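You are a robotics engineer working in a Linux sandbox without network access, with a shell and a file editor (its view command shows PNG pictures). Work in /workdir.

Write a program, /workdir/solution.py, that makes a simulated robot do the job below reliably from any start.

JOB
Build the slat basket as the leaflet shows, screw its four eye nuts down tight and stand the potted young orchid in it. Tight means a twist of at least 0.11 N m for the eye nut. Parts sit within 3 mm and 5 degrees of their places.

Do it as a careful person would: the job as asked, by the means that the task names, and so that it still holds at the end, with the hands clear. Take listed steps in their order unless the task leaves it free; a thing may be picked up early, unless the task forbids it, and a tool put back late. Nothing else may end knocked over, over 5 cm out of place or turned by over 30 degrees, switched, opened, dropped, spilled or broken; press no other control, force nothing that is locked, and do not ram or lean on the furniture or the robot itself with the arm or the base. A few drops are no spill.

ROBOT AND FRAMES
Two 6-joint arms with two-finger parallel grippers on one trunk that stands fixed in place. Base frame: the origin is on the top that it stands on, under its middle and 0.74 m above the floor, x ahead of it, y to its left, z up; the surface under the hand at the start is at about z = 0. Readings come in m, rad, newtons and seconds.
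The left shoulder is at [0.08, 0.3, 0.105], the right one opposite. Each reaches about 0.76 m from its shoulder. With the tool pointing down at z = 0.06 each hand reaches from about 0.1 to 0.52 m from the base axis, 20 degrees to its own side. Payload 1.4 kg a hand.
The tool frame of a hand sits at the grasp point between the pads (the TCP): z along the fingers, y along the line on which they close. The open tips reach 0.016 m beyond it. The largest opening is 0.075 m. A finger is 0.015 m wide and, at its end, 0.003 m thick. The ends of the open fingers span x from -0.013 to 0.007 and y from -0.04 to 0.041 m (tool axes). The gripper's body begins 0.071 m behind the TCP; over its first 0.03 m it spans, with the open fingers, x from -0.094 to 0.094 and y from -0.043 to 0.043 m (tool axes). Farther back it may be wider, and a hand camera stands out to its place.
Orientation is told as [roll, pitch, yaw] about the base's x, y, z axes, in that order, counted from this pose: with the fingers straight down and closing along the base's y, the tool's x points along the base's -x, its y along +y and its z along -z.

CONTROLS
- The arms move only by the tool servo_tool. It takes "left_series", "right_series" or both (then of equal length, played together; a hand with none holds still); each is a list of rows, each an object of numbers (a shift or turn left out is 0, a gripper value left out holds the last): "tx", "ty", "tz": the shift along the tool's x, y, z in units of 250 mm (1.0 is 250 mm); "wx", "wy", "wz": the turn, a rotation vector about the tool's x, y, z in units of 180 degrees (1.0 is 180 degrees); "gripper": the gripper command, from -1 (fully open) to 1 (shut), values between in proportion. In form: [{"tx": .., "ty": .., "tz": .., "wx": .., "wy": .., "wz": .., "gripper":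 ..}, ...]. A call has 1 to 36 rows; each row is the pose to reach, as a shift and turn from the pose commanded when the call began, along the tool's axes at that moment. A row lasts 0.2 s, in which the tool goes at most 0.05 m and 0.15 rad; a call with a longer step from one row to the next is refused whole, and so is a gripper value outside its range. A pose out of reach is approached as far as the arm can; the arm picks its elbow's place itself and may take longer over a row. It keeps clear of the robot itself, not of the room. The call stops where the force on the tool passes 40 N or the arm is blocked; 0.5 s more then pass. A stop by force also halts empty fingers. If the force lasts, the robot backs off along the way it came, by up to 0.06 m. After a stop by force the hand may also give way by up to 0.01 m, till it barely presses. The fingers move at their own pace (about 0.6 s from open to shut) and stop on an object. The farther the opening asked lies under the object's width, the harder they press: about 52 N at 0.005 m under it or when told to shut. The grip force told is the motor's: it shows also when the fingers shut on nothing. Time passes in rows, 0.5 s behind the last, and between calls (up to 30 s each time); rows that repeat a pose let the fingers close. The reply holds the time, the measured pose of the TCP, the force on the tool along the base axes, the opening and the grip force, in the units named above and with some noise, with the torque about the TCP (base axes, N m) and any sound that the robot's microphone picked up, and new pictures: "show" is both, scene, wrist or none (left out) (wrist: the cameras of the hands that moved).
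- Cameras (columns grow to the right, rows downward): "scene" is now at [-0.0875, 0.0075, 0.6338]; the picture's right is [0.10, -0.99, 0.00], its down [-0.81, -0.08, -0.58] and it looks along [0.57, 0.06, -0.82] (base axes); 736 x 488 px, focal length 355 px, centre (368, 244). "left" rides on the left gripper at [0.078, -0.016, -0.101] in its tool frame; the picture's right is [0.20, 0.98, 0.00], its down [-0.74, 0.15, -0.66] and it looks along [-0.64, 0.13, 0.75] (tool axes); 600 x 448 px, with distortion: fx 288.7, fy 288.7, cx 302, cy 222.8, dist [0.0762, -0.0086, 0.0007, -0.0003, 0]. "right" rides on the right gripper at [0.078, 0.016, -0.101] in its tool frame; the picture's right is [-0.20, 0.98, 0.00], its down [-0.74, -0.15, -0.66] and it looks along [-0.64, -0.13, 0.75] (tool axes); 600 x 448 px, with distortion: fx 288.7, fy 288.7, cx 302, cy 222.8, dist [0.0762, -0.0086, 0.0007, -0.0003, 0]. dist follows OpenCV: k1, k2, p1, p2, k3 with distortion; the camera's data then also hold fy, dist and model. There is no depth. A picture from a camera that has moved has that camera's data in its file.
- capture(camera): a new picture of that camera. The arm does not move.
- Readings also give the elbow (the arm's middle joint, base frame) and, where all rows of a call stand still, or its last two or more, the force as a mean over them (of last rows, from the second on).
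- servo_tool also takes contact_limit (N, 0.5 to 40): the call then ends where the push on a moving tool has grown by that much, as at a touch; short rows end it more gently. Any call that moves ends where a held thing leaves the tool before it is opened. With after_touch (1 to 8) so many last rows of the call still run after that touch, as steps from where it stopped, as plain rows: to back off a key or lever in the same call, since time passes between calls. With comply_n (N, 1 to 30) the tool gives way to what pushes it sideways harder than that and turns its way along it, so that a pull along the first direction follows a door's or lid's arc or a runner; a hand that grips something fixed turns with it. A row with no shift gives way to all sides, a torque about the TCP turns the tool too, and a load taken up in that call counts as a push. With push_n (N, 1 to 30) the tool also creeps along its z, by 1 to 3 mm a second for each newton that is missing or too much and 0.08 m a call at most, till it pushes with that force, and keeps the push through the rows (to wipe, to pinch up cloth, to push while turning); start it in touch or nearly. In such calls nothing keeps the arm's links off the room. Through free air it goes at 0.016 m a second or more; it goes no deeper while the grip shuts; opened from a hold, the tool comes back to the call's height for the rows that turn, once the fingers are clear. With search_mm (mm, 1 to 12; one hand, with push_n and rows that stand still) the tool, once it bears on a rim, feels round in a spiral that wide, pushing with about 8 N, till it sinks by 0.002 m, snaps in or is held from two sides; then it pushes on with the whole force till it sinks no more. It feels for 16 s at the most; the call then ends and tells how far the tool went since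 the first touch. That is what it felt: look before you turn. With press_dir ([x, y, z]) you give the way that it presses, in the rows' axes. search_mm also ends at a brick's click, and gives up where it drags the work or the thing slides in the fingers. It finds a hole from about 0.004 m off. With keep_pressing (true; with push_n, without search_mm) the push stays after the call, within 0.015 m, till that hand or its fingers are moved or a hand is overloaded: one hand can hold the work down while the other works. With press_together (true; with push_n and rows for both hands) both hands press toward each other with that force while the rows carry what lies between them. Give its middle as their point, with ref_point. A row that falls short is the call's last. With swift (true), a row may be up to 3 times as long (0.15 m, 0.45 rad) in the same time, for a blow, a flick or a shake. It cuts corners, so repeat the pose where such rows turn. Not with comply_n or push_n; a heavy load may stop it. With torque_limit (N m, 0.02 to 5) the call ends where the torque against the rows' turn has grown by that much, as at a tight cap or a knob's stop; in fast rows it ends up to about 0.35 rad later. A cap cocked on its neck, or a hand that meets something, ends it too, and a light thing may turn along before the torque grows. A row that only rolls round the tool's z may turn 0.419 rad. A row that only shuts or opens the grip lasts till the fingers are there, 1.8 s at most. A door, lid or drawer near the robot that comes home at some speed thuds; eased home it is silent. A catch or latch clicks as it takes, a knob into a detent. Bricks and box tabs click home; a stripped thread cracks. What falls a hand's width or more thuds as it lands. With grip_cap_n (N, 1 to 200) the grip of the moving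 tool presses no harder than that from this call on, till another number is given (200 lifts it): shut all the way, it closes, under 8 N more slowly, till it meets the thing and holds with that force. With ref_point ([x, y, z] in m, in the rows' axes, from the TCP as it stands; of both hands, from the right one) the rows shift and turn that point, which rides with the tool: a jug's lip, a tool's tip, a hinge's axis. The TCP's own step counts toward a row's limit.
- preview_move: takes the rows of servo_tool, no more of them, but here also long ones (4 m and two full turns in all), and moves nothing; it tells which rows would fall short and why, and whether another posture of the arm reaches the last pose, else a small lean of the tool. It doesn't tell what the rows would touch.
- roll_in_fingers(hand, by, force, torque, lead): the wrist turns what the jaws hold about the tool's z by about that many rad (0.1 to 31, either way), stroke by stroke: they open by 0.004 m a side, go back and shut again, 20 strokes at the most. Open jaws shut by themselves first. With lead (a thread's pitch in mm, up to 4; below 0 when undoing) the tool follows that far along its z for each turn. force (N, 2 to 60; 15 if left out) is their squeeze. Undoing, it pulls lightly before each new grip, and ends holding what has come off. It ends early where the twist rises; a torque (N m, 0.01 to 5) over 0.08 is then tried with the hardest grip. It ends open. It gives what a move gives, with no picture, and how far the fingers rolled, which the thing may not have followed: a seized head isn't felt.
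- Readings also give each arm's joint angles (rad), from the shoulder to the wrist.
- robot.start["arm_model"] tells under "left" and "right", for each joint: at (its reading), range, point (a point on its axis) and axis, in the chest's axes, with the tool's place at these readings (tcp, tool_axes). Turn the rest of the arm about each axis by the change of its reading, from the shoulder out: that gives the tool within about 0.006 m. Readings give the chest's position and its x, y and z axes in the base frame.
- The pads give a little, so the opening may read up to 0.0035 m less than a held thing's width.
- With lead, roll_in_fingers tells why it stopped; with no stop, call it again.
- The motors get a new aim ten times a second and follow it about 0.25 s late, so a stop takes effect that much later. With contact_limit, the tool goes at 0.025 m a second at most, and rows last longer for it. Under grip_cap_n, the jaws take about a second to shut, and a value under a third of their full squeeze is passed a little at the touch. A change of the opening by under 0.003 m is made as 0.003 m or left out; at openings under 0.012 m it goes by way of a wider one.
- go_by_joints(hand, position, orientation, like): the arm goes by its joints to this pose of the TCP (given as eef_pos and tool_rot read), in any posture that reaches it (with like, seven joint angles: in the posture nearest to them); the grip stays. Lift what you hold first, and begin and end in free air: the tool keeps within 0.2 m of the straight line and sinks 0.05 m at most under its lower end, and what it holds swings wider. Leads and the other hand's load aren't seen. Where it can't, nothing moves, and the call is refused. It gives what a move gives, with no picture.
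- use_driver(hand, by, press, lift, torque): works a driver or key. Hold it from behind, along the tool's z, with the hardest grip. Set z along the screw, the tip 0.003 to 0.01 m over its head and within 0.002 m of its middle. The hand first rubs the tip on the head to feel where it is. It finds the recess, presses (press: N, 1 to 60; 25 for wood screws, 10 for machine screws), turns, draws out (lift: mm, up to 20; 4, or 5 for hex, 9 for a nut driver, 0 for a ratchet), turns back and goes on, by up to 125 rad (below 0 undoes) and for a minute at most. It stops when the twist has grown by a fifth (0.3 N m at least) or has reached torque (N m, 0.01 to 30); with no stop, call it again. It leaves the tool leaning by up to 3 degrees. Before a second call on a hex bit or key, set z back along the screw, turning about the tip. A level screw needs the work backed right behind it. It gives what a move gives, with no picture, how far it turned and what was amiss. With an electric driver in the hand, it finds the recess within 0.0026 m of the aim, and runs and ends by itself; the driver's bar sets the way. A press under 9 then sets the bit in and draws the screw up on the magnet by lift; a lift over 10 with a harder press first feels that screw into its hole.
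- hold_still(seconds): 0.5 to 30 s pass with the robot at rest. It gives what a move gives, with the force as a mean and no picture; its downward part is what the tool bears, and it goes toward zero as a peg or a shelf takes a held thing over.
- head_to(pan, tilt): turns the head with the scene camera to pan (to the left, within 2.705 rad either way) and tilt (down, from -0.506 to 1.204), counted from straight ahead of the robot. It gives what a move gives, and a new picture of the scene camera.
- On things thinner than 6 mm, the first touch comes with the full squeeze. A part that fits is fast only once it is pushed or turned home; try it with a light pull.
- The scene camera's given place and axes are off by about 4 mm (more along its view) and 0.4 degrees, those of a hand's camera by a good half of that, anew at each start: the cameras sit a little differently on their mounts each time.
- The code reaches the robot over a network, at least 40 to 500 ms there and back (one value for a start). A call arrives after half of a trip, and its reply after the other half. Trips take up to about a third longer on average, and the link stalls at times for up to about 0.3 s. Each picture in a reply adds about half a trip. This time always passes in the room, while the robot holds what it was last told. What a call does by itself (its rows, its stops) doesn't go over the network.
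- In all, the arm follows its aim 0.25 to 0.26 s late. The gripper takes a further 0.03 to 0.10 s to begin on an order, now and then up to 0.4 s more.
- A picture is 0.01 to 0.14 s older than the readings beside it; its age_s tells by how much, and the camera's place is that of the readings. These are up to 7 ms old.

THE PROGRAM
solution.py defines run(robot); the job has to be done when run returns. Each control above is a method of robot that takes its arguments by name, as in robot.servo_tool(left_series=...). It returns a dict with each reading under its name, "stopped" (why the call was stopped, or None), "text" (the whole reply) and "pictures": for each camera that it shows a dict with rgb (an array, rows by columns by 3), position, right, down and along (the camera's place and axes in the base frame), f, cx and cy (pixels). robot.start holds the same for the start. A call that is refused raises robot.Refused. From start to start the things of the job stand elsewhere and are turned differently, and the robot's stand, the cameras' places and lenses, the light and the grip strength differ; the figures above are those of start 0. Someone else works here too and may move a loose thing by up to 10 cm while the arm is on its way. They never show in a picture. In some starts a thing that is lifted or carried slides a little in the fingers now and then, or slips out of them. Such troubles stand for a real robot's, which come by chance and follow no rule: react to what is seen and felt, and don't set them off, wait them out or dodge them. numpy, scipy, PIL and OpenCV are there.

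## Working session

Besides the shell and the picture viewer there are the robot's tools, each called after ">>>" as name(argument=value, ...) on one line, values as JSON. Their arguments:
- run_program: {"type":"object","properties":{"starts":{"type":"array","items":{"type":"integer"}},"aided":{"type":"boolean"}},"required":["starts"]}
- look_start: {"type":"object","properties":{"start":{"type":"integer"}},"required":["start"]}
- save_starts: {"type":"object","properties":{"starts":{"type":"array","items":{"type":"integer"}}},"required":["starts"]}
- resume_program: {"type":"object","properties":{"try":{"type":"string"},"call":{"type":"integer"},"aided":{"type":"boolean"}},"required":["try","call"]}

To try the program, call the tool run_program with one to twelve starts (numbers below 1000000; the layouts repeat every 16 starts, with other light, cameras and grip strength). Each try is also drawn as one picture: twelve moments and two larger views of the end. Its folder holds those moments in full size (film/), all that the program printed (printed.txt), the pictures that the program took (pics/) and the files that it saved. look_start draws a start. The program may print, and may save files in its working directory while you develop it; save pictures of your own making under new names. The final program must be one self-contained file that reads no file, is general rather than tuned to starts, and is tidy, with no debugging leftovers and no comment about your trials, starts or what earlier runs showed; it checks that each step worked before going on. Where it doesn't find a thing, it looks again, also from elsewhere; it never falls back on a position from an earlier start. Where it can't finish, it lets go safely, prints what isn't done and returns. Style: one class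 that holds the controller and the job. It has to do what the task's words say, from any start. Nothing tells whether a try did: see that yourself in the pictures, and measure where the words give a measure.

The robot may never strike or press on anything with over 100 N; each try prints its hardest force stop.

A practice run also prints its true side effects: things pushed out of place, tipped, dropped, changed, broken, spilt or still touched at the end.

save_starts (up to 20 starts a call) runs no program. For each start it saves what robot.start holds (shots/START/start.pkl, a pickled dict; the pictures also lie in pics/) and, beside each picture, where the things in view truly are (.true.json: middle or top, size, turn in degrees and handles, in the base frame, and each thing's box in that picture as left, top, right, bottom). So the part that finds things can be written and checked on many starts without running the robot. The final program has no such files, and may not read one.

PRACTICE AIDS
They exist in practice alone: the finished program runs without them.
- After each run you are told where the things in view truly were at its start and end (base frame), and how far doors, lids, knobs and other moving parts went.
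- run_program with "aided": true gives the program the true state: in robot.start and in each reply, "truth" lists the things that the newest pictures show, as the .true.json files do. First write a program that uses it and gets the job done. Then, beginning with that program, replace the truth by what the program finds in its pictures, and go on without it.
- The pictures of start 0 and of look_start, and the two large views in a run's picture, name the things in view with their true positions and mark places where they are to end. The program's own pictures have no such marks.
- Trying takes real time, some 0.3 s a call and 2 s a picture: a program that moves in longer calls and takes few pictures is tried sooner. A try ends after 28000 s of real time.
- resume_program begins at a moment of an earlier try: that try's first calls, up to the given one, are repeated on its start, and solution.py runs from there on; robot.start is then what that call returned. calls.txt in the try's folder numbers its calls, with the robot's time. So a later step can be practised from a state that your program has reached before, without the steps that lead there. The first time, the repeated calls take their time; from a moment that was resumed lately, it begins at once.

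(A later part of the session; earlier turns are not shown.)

View /workdir/tmp/o.png

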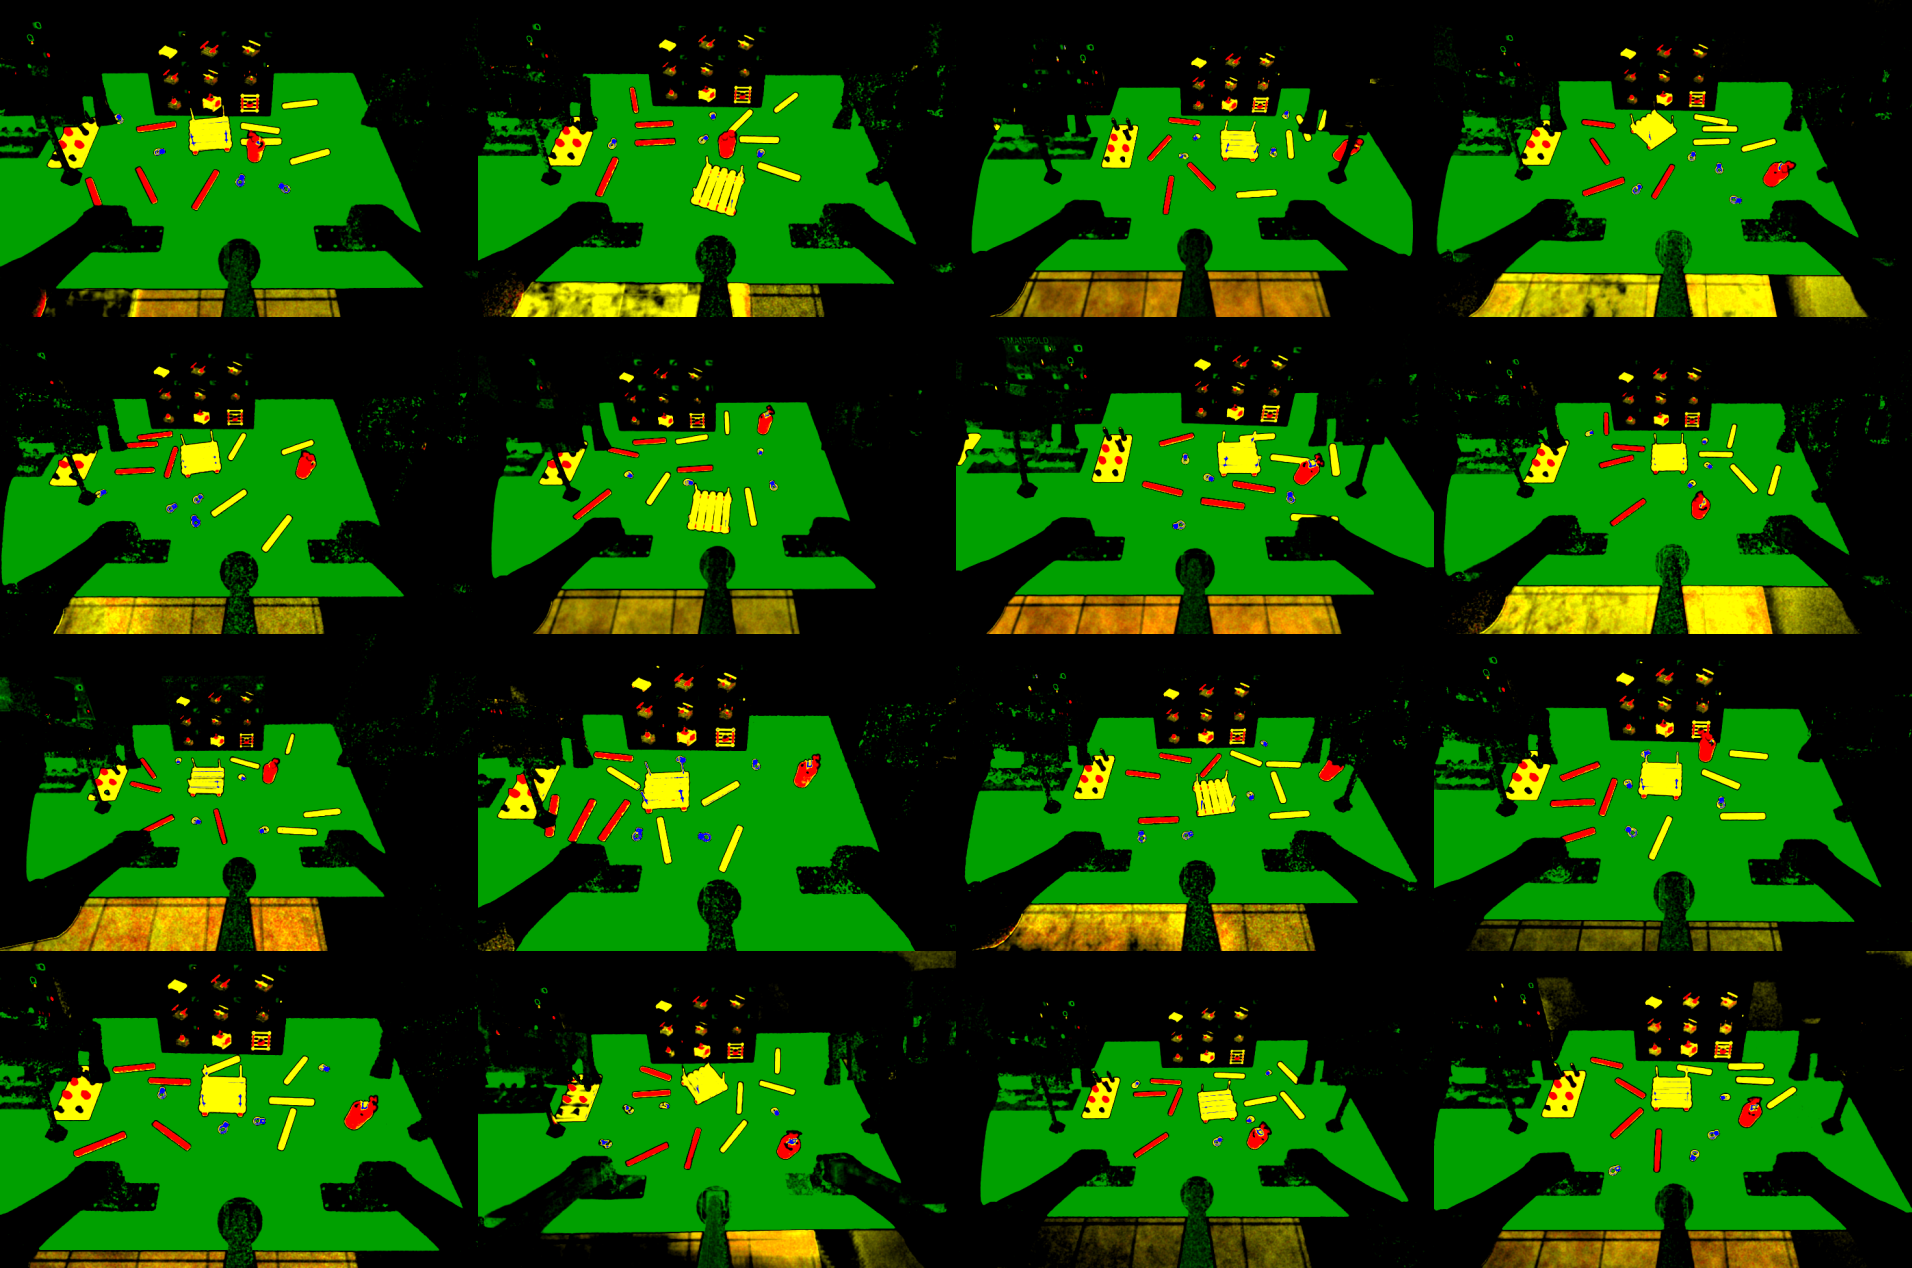

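```bash
cd /workdir; ls; ls src dev tmp | head -150; wc -l src/* dev/*.py
```

```text
dev
old_src
pics
runs
shots
solution.py
src
start0
tmp
dev:
__pycache__
build.py
core.py
core_old.py
dbg.py
exp.py
geo.py
lib.py
old_022.py
old_024.py

src:
_head.py
a_geometry.py
a_kit.py
b_vision.py
m_arm.py

tmp:
a.py
b.py
ba.pkl
ba.py
col.py
det.py
leaf.png
m0.png
m1.png
m2.png
m3.png
mont.py
nut.py
nutfit.py
o.png
o2.png
off.py
ov.py
pot.py
tri.py
z.py
    51 src/_head.py
   240 src/a_geometry.py
   120 src/a_kit.py
   287 src/b_vision.py
   156 src/m_arm.py
     9 dev/build.py
   862 dev/core.py
   636 dev/core_old.py
    23 dev/dbg.py
   254 dev/exp.py
    52 dev/geo.py
    83 dev/lib.py
    43 dev/old_022.py
    59 dev/old_024.py
  2875 total
```

```bash
cd /workdir; cat src/_head.py src/a_geometry.py src/a_kit.py
```

```text
"""Build the slat basket, screw its eye nuts down and stand the orchid in it."""
import itertools
from types import SimpleNamespace

import cv2
import numpy as np
from numpy.linalg import inv, norm
from scipy.optimize import least_squares
from scipy.spatial.transform import Rotation

# The kit, in metres.
LENGTH, WIDTH, LAYER = 0.134, 0.016, 0.015
SPAN, ROD_TOP, FLOOR_TOP, STACK_TOP = 0.104, 0.097, 0.03, 0.09
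RODS = np.array([(-1, -1), (-1, 1), (1, 1), (1, -1)]) * SPAN / 2
COLLAR, COLLAR_HEIGHT, THREAD = 0.0173, 0.0083, 0.0008
EYE_HEIGHT, EYE_RADIUS, EYE_WIRE = 0.0226, 0.01055, 0.00245
POT_FOOT, POT_RIM, POT_HEIGHT, ORCHID_HEIGHT = 0.022, 0.0268, 0.0703, 0.12
NOTHING, PALE, DARK, BRASS, GREEN, ANY = range(6)

EYE = np.eye(3)
UP = EYE[2]
DOWN = np.diag([-1.0, 1.0, -1.0])  # the tool pointing down and closing along y
SKIN = 0.0002  # shapes hide what lies this far inside their surface
EDGE_NOISE = 0.6  # pixels

# Maps of the table top, seen from above.
CELL = 0.004
GRID = np.stack(np.meshgrid(np.arange(-0.3, 0.9, CELL), np.arange(-0.9, 0.9, CELL), [0.0], indexing='ij'), -1)[:, :, 0]

# The hands, in the tool's frame: what they hide from their camera, and what they may bump with.
HANDS = ('left', 'right')
WIDEST, TIP = 0.075, 0.0165
FINGER = np.array([(0.006, 0, TIP), (0.006, 0.003, TIP), (-0.003, 0, TIP), (-0.003, 0.003, TIP),
                   (0.007, 0.006, -0.012), (-0.03, 0, -0.014), (0.007, 0.025, -0.05), (0.007, 0.025, -0.075),
                   (0.007, 0, -0.075), (-0.07, 0, -0.055), (-0.07, 0.025, -0.06), (-0.07, 0, -0.075)])
RAIL = np.array(list(itertools.product((-0.08, 0.007), (-0.05, 0.05), (-0.062, -0.1))))
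FINGER_EDGES = np.vstack([np.linspace((-0.008, 0.002, TIP), (-0.096, 0.012, -0.0527), 7),
                          np.linspace((0.008, 0.002, TIP), (0.008, 0.02, -0.0527), 4)])
PALM = np.array([*itertools.product((-0.096, -0.045, 0.01), (-0.05, 0, 0.05), (-0.066,)),
                 *itertools.product((0.07, 0.1015), (-0.03, 0, 0.03), (-0.1085,)),
                 (0.04, 0, -0.1), (0.115, 0, -0.135), (-0.096, 0, -0.11), (-0.096, 0, -0.18), (0.01, 0, -0.18)])
PARKED = np.array([0, -0.5, 1.25, 0.9, 0, 0])

# How far an arm may be from its readings: joint zeros, sag, camera mount (standard deviations),
# and the play of its joints from one pose to the next.
ERROR_SIZES = np.r_[[0.02] * 3, [0.04] * 3, [0.03] * 4, [0.004] * 3, [0.0016] * 3]
PLAY = np.array([0.0025, 0.001, 0.001, 0.002, 0.002, 0.002])


class Setback(Exception):
    """A step went wrong; the program looks round anew and tries again."""
# ---------------------------------------------------------------- poses

def turn(vector):
    """Rotation matrix (or a stack of them) of a rotation vector."""
    return Rotation.from_rotvec(vector).as_matrix()


def rotvec(matrix):
    return Rotation.from_matrix(matrix).as_rotvec()


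def about(axis, angle):
    """Rotation about the x, y or z axis (0, 1, 2); the angle may be an array."""
    angle = np.asarray(angle, float)
    i, j = (axis + 1) % 3, (axis + 2) % 3
    matrix = np.zeros(angle.shape + (3, 3))
    matrix[..., axis, axis] = 1
    matrix[..., i, i] = matrix[..., j, j] = np.cos(angle)
    matrix[..., j, i] = np.sin(angle)
    matrix[..., i, j] = -np.sin(angle)
    return matrix


def frame(rotation=EYE, origin=(0, 0, 0)):
    """4 x 4 pose (or a stack of them)."""
    rotation, origin = np.asarray(rotation, float), np.asarray(origin, float)
    pose = np.zeros(np.broadcast_shapes(rotation.shape[:-2], origin.shape[:-1]) + (4, 4))
    pose[..., :3, :3], pose[..., :3, 3], pose[..., 3, 3] = rotation, origin, 1
    return pose


def flat(x, y, yaw=0.0, z=0.0):
    """Level pose; the arguments may be arrays."""
    return frame(about(2, yaw), np.stack(np.broadcast_arrays(x, y, z), axis=-1))


def levelled(pose):
    return flat(*pose[:2, 3], yaw_of(pose), pose[2, 3])


def yaw_of(pose):
    return np.arctan2(pose[1, 0], pose[0, 0])


def tilt_of(pose):
    return np.arccos(np.clip(pose[2, 2], -1, 1))


def wrap(angle, period=2 * np.pi):
    return (angle + period / 2) % period - period / 2


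def unit(vectors):
    return vectors / np.maximum(norm(vectors, axis=-1, keepdims=True), 1e-12)


def place(pose, points):
    """Points given in a frame, in the frame's parent."""
    return np.asarray(points) @ np.swapaxes(pose[..., :3, :3], -1, -2) + (
        pose[..., None, :3, 3] if pose.ndim > 2 else pose[:3, 3])


def nudge(pose, step):
    """The pose turned about its own origin by step[:3] and shifted by step[3:] (base axes)."""
    step = np.asarray(step, float)
    return frame(turn(step[..., :3]) @ pose[:3, :3], pose[:3, 3] + step[..., 3:])


def offset(pose, target):
    """The step that nudges the pose onto the target."""
    return np.r_[rotvec(target[:3, :3] @ pose[:3, :3].T), target[:3, 3] - pose[:3, 3]]


def raised(pose, height):
    return flat(0, 0, 0, height) @ pose


def apart(first, second):
    """Distance along the table between two poses."""
    return norm(first[..., :2, 3] - second[..., :2, 3], axis=-1)


def spread(tilt, yaw, side, height):
    """Covariance of a step, from its standard deviations."""
    return np.diag(np.square([tilt, tilt, yaw, side, side, height]))


# ---------------------------------------------------------------- arms

def arm_geometry(start, hand):
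    """Link vectors and joint ranges of an arm, with the same signs for both arms."""
    model = start['arm_model'][hand]
    used = [0, 1, 3, 4, 5, 6]
    axes = np.array(model['axis'])[used]
    sign = np.sign([axes[0, 2], 1, 1, 1, axes[4, 0], axes[5, 2]])
    zero = np.array([0, 0, 0, 0, np.pi / 2, 0])
    at = (np.array(model['at'])[used] - zero) * sign
    limits = np.sort((np.array(model['range'])[used] - zero[:, None]) * sign[:, None], axis=1)
    chest = np.array(start['chest position'])
    points = np.array(model['point'])[used] + chest
    wrist = points[5] + axes[5] * np.dot(points[4] - points[5], axes[5])
    base = points[0] * [1, 1, 0]
    chain = (np.array([points[1], points[2], points[3], wrist]) - base) @ about(2, at[0])
    pitch = np.cumsum(at[1:4])
    links = [chain[0]] + [(chain[i + 1] - chain[i]) @ about(1, pitch[i]) for i in range(3)]
    tool = np.array(model['tool_axes']) @ (np.array(model['tcp']) + chest - wrist)
    return SimpleNamespace(base=base, links=np.array(links) * [1, 0, 1], tool=tool, limits=limits)


def forward(arm, angles):
    """Tool pose and the places of shoulder, elbow, forearm's end and wrist."""
    angles = np.asarray(angles, float)
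    swing = about(2, angles[..., 0])
    pitch = np.cumsum(angles[..., 1:4], axis=-1)
    points = [arm.base + swing @ arm.links[0]]
    for i in range(3):
        points.append(points[-1] + swing @ about(1, pitch[..., i]) @ arm.links[i + 1])
    rotation = (swing @ about(1, pitch[..., 2] - np.pi) @ about(0, angles[..., 4])
                @ about(2, angles[..., 5]) @ DOWN)
    return frame(rotation, points[-1] + rotation @ arm.tool), np.stack(points, axis=-2)


def inverse(arm, pose):
    """Joint angles (elbow up) and their least distance from a limit; below 0 out of reach."""
    rotation = pose[..., :3, :3]
    wrist = pose[..., :3, 3] - rotation @ arm.tool - arm.base
    swing = np.arctan2(wrist[..., 1], wrist[..., 0])
    rest = about(2, -swing) @ rotation @ DOWN
    lean = -np.arcsin(np.clip(rest[..., 1, 2], -1, 1))
    roll = np.arctan2(rest[..., 1, 0], rest[..., 1, 1])
    pitch = np.arctan2(rest[..., 0, 2], rest[..., 2, 2]) + np.pi
    shoulder, upper, fore, last = arm.links[:, 0] + 1j * arm.links[:, 2]
    span = np.hypot(wrist[..., 0], wrist[..., 1]) + 1j * wrist[..., 2] - shoulder - last * np.exp(-1j * pitch)
    cosine = (abs(span) ** 2 - abs(upper) ** 2 - abs(fore) ** 2) / (2 * abs(upper) * abs(fore))
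    bend = np.arccos(np.clip(cosine, -1, 1))
    elbow = wrap(bend + np.angle(fore / upper) - np.pi / 2) + np.pi / 2
    lift = -np.angle(span / (upper + fore * np.exp(-1j * elbow)))
    angles = np.stack([swing, lift, elbow, wrap(pitch - lift - elbow), lean, roll], axis=-1)
    margin = np.minimum(angles - arm.limits[:, 0], arm.limits[:, 1] - angles).min(axis=-1)
    return angles, np.where(abs(cosine) < 0.95, margin, -1.0)


def true_angles(arm, angles, errors):
    """Where the joints are when the motors read these angles: zero errors and sag under weight."""
    tool, points = forward(arm, angles)
    hand = tool[..., :3, 3] - tool[..., :3, :3] @ arm.tool * 0.7
    outward = about(2, angles[..., 0])[..., :, 0]
    levers = np.einsum('...ij,...j->...i', hand[..., None, :] - points[..., :3, :], outward)
    true = angles + errors[:6]
    true[..., 1:4] += errors[6:9] * (levers - [0.3, 0.25, 0.0])
    true[..., 4] -= errors[9] * np.sin(angles[..., 4])
    return true


def camera_pose(arm, angles, errors):
    mount = nudge(arm.mount, errors[10:16])
    return forward(arm, true_angles(arm, angles, errors))[0] @ mount


# ---------------------------------------------------------------- shapes

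def solid(boxes=(), drums=(), hoops=(), circles=()):
    """A shape of boxes (middle, half size, colour), upright drums (x, y, bottom, top, radius, colour)
    and hoops in the x-z plane (height, radius, wire radius, colour). Level circles (x, y, z, radius,
    facing up or down, with a wall or painted) mark its round edges."""
    shape = SimpleNamespace(boxes=[(np.array(c, float), np.array(h, float), k) for c, h, k in boxes],
                            drums=list(drums), beads=[], pieces=[])
    edges, wires = [np.zeros((0, 12))], [np.zeros((0, 7))]
    for middle, half, _ in shape.boxes:
        steps = [np.linspace(-size, size, 2 + int(size / 0.015)) for size in half]
        shape.pieces.append(middle + list(itertools.product(*steps)))
        for a in range(3):
            b, c = (a + 1) % 3, (a + 2) % 3
            along = np.linspace(-1, 1, max(3, round(half[a] / 0.003))) * (half[a] - 0.003)
            for first, second in itertools.product((EYE[b], -EYE[b]), (EYE[c], -EYE[c])):
                points = middle + (first + second) * half + along[:, None] * EYE[a]
                edges.append(np.c_[points, np.tile(np.r_[EYE[a], first, second], (len(along), 1))])
    for x, y, z, radius, face, wall in circles:
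        ring = about(2, np.linspace(0, 2 * np.pi, 12 + int(radius / 0.0006), endpoint=False))
        edges.append(np.c_[[x, y, z] + radius * ring[:, :, 0], ring[:, :, 1],
                           np.tile(face * UP, (len(ring), 1)), ring[:, :, 0] * wall])
    octagon = about(2, np.arange(8) * np.pi / 4)[:, :, 0]
    for x, y, low, high, radius, colour in drums:
        shape.pieces.append(np.vstack([[x, y, z] + radius * octagon for z in (low, high)]))
        if colour != ANY:
            heights = np.linspace(low + 0.001, high - 0.001, max(4, round((high - low) / 0.003)))
            wires.append([[x, y, z, 0, 0, 1, radius] for z in heights])
    for height, radius, wire, colour in hoops:
        ring = about(1, np.linspace(0, 2 * np.pi, 40, endpoint=False))
        centres = height * UP + radius * ring[:, :, 0]
        wires.append(np.c_[centres, ring[:, :, 2], np.full(len(ring), wire)])
        shape.beads.append((centres, wire, colour))
        shape.pieces.append(np.vstack([(centres + wire * (ring[:, :, 0] + side * EYE[1]))[::5] for side in (-1, 1)]))
    shape.edges, shape.wires = np.vstack(edges), np.vstack(wires)
    return shape


def cast(shape, eye, points):
    """For the rays from the eye through the points: how far each gets (1 at its point), and the
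    colour that it meets."""
    rays = points - eye
    rays = np.where(abs(rays) < 1e-9, 1e-9, rays)
    reach, colours = np.full(len(rays), np.inf), np.full(len(rays), NOTHING)

    def meet(enter, leave, colour):
        nearer = (enter < leave) & (enter > 0) & (enter < reach)
        reach[nearer], colours[nearer] = enter[nearer], colour

    for middle, half, colour in shape.boxes:
        ends = np.array([middle - half + SKIN - eye, middle + half - SKIN - eye])[:, None] / rays
        meet(ends.min(0).max(1), ends.max(0).min(1), colour)
    for x, y, low, high, radius, colour in shape.drums:
        to_axis, square = np.array([x, y]) - eye[:2], (rays[:, :2] ** 2).sum(1)
        nearest = rays[:, :2] @ to_axis / square
        half = np.sqrt(np.maximum(nearest ** 2 - (to_axis @ to_axis - (radius - SKIN) ** 2) / square, 0))
        ends = np.array([[low + SKIN - eye[2]], [high - SKIN - eye[2]]]) / rays[:, 2]
        meet(np.maximum(nearest - half, ends.min(0)), np.minimum(nearest + half, ends.max(0)), colour)
    for centres, radius, colour in shape.beads:
        square = (rays ** 2).sum(1)[:, None]
        nearest = rays @ (centres - eye).T / square
        half = nearest ** 2 - (((centres - eye) ** 2).sum(1) - (radius - SKIN) ** 2) / square
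        meet(np.where(half > 0, nearest - np.sqrt(abs(half)), np.inf).min(1), np.inf, colour)
    return reach, colours


def outline(shape, eye):
    """Points and tangents of the edges and contours that can be seen from the eye."""
    points, tangents, first, second = np.split(shape.edges, 4, axis=1)
    sight = unit(eye - points)
    facing = np.array([(sight * first).sum(1), (sight * second).sum(1)])
    least = np.where(second.any(1), facing.min(0), facing[0] - 0.15)
    keep = (facing.max(0) > 0) & ((least > 0.15) | (least < 0) & second.any(1))
    centres, along, radius = shape.wires[:, :3], shape.wires[:, 3:6], shape.wires[:, 6:]
    across = np.cross(along, eye - centres)
    aside = radius / np.maximum(norm(across, axis=1, keepdims=True), radius)
    side, toward = unit(across) * np.sqrt(1 - aside ** 2), np.cross(unit(across), along) * aside
    points = np.vstack([points[keep], centres + radius * (toward + side), centres + radius * (toward - side)])
    tangents = np.vstack([tangents[keep], along, along])
    seen = cast(shape, eye, points)[0] > 0.998
    return points[seen], tangents[seen]
# ---------------------------------------------------------------- the kit

def slat_shape(colour):
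    holes = [(side * SPAN / 2, 0, face * LAYER / 2, 0.003, face, 0) for side in (-1, 1) for face in (-1, 1)]
    return solid([((0, 0, 0), (LENGTH / 2, WIDTH / 2, LAYER / 2), colour)], circles=holes)


def layer_colour(layer):
    return PALE if layer % 2 else DARK


def seat_pose(layer, side):
    """Where a slat belongs, in the floor's frame; layer 0 lies on the floor's boards."""
    z = FLOOR_TOP + (layer + 0.5) * LAYER
    return flat(0, side * SPAN / 2, 0, z) if layer % 2 else flat(side * SPAN / 2, 0, np.pi / 2, z)


def basket_shape(seats=(), nuts=()):
    """The floor with its rods, with slats in the given seats and nuts on the given rods."""
    half = np.array([LENGTH, WIDTH, LAYER]) / 2
    boxes = [((0, i * SPAN / 4, FLOOR_TOP - LAYER / 2), half, PALE) for i in range(-2, 3)]
    for layer, side in [(-2, -1), (-2, 1), *seats]:
        boxes.append((seat_pose(layer, side)[:3, 3], half if layer % 2 else half[[1, 0, 2]], layer_colour(layer)))
    drums = [(x, y, FLOOR_TOP, ROD_TOP - 0.002, 0.0024, BRASS) for x, y in RODS]
    eye, top = EYE_RADIUS + EYE_WIRE, STACK_TOP + COLLAR_HEIGHT
    for x, y in RODS[list(nuts)]:
        drums += [(x, y, STACK_TOP, top, COLLAR / 2, BRASS), (x, y, top, STACK_TOP + EYE_HEIGHT + eye, eye, ANY)]
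    return solid(boxes, drums)


def nut_shape():
    return solid(drums=[(0, 0, 0, COLLAR_HEIGHT, COLLAR / 2, BRASS)], hoops=[(EYE_HEIGHT, EYE_RADIUS, EYE_WIRE, BRASS)],
                 circles=[(0, 0, 0, COLLAR / 2, -1, 1), (0, 0, COLLAR_HEIGHT, COLLAR / 2, 1, 1), (0, 0, 0, 0.0037, -1, 0)])


def pot_shape():
    """A tapered pot, in slices, with a plant of no particular look on top."""
    wall = [(0, 0, z, z + 0.01, POT_FOOT + 0.06 * (z + 0.005), DARK) for z in np.arange(6) * 0.01]
    top = [(0, 0, 0.06, POT_HEIGHT, POT_RIM - 0.0003, ANY), (0, 0, POT_HEIGHT, ORCHID_HEIGHT, 0.018, ANY)]
    return solid(drums=wall + top, circles=[(0, 0, 0, POT_FOOT + 0.0003, -1, 1), (0, 0, POT_HEIGHT, POT_RIM - 0.003, 1, 0)])


def grips(at, yaws, tilts, leans=(0,), pad=lambda tilt: (0, 0, TIP), corner=0.0):
    """Tool poses that put a point of the pads at a point of a thing, each with how awkward it is.
    A tilt (degrees) is about the closing line and lowers the camera; a lean is about the tool's x.
    With a corner, they keep the fingers' lowest corner at that point's height."""
    poses, costs = [], []
    for yaw, tilt, lean in itertools.product(np.radians(yaws), np.radians(tilts), np.radians(leans)):
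        rotation = about(2, yaw) @ about(1, -tilt) @ about(0, lean) @ DOWN
        lift = corner * (abs(np.sin(tilt)) + 2.5 * abs(np.sin(lean)))
        poses.append(frame(rotation, at + lift * UP - rotation @ pad(tilt)))
        costs.append(0.3 * abs(tilt) + 3 * abs(lean))
    return np.array(poses), np.array(costs)


def make_form(kind, shape, rest, grip_sets, **traits):
    """A way in which a part rests on the table. Its foot is the level frame under it; rest and
    grips are given in that frame. Of each set of grips only the first is fit for the next step."""
    poses, costs = (np.concatenate([grip_set[k] for grip_set in grip_sets]) for k in (0, 1))
    traits = {'release': rest[None], 'becomes': None, 'square': True, 'touch': False, 'middle': (0, 0, 0), **traits}
    return SimpleNamespace(kind=kind, shape=shape, rest=rest, grips=poses, costs=costs,
                           fit=np.arange(len(poses)) < len(grip_sets[0][0]), **traits)


def slat_forms(kind, colour):
    """A slat with its holes upright, and one on its side, which is let go tipped past its corner."""
    def across(tilts, leans):
        return grips((0, 0, 0.0025), (0, 180), tilts, leans, corner=0.008)

    traits = dict(colour=colour, opening=0.036, width=WIDTH, hovers=(0.035,), period=np.pi,
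                  play=(0.002, 0.03, 0.01, 0.003, 0.001, 0.002), patches=[(0, 0, LENGTH / 2, WIDTH / 2)], level=0.01)
    awkward = across((-25, 30, 42), (0, -8, 8, -15, 15))
    level = make_form(kind, slat_shape(colour), flat(0, 0, 0, LAYER / 2),
                      [across((0, 10, 20), (0, -8, 8, -15, 15)), awkward], **traits)
    tipped = frame(about(0, np.radians([35, 145])), (0, 0, 0.0115))
    on_side = make_form(kind, level.shape, frame(about(0, np.pi / 2), (0, 0, WIDTH / 2)),
                        [across((0, 10, 20), (0, -8, 8)), awkward], release=tipped, becomes=level, **traits)
    return [level, on_side]


def nut_forms():
    """A standing nut is gripped by the faces of its eye. A lying one is gripped by the edges of its
    eye with the hand tilted, so that it can be set down nearly upright and left to settle."""
    def by_edges(yaws, tilts, leans=(0,)):
        return grips((0, -0.0042, 0.005), yaws, tilts, leans, lambda tilt: (0.005 * np.clip(tilt / 0.6, -1, 1), 0, 0.0135))

    def by_faces(tilts):
        return grips(EYE_HEIGHT * UP, (0, 180), tilts, pad=lambda tilt: (0, 0, 0.007))

    traits = dict(colour=BRASS, middle=EYE_HEIGHT * UP, patches=[(0, 0, 0.009, 0.009)])
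    standing = make_form('nut', nut_shape(), np.eye(4), [by_faces((0,)), by_faces((-20, 20, 35))], opening=0.03,
                         width=2 * EYE_WIRE, hovers=(0.035,), period=np.pi, level=0.015,
                         play=(0.004, 0.02, 0.006, 0.0015, 0.0008, 0.0015), **traits)
    rest = frame(about(0, np.radians(103)), (0, 0, 0.006)) @ flat(0, 0, 0, -0.0183)
    tilted = [np.concatenate(both) for both in zip(by_edges((90,), (47,)), by_edges((-90,), (-33,)))]
    nearly = np.radians(17)
    lying = make_form('nut', standing.shape, rest, [tilted, by_edges((90, -90), (-20, 0, 15, 30), (0, -8, 8))],
                      opening=0.045, width=2 * (EYE_RADIUS + EYE_WIRE), hovers=(0.03,), period=2 * np.pi, level=0.007,
                      play=(0.02, 0.02, 0.02, 0.0015, 0.001, 0.0015), square=False, touch=True, becomes=standing,
                      release=frame(about(0, [nearly]), (0, 0, COLLAR / 2 * np.sin(nearly))), **traits)
    return [standing, lying]


def pot_forms():
    def by_rim(tilts):
        return grips((0, 0, 0.066), range(0, 360, 15), tilts, pad=lambda tilt: (-0.003, 0, 0.003))

    return [make_form('orchid', pot_shape(), np.eye(4), [by_rim((18, 28)), by_rim((-15, 0, 40))], colour=DARK,
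                      opening=WIDEST, width=2 * POT_RIM, hovers=(0.08, 0.03), period=0, square=False, level=0.03,
                      middle=(0, 0, 0.066), play=(0.015, 0.03, 0.001, 0.003, 0.001, 0.002),
                      patches=[(0, 0, 0.016, 0.016)])]


FORMS = {'dark slat': slat_forms('dark slat', DARK), 'pale slat': slat_forms('pale slat', PALE),
         'nut': nut_forms(), 'orchid': pot_forms()}
COUNTS = {'orchid': 1, 'dark slat': 4, 'pale slat': 4, 'nut': 4}
FLOOR = make_form('floor', basket_shape(), np.eye(4), [grips((0, 0, 0.019), (0, 180), (0, 10, 20, 30), (0, -6, 6), corner=0.008)],
                  colour=PALE, opening=0.022, width=WIDTH, hovers=(0.09, 0.022), period=np.pi, level=FLOOR_TOP,
                  middle=(0, 0, 0.0225), play=(0.01, 0.03, 0.005, 0.003, 0.001, 0.002),
                  patches=[(0, i * SPAN / 4, LENGTH / 2, WIDTH / 2) for i in range(-2, 3)])
```

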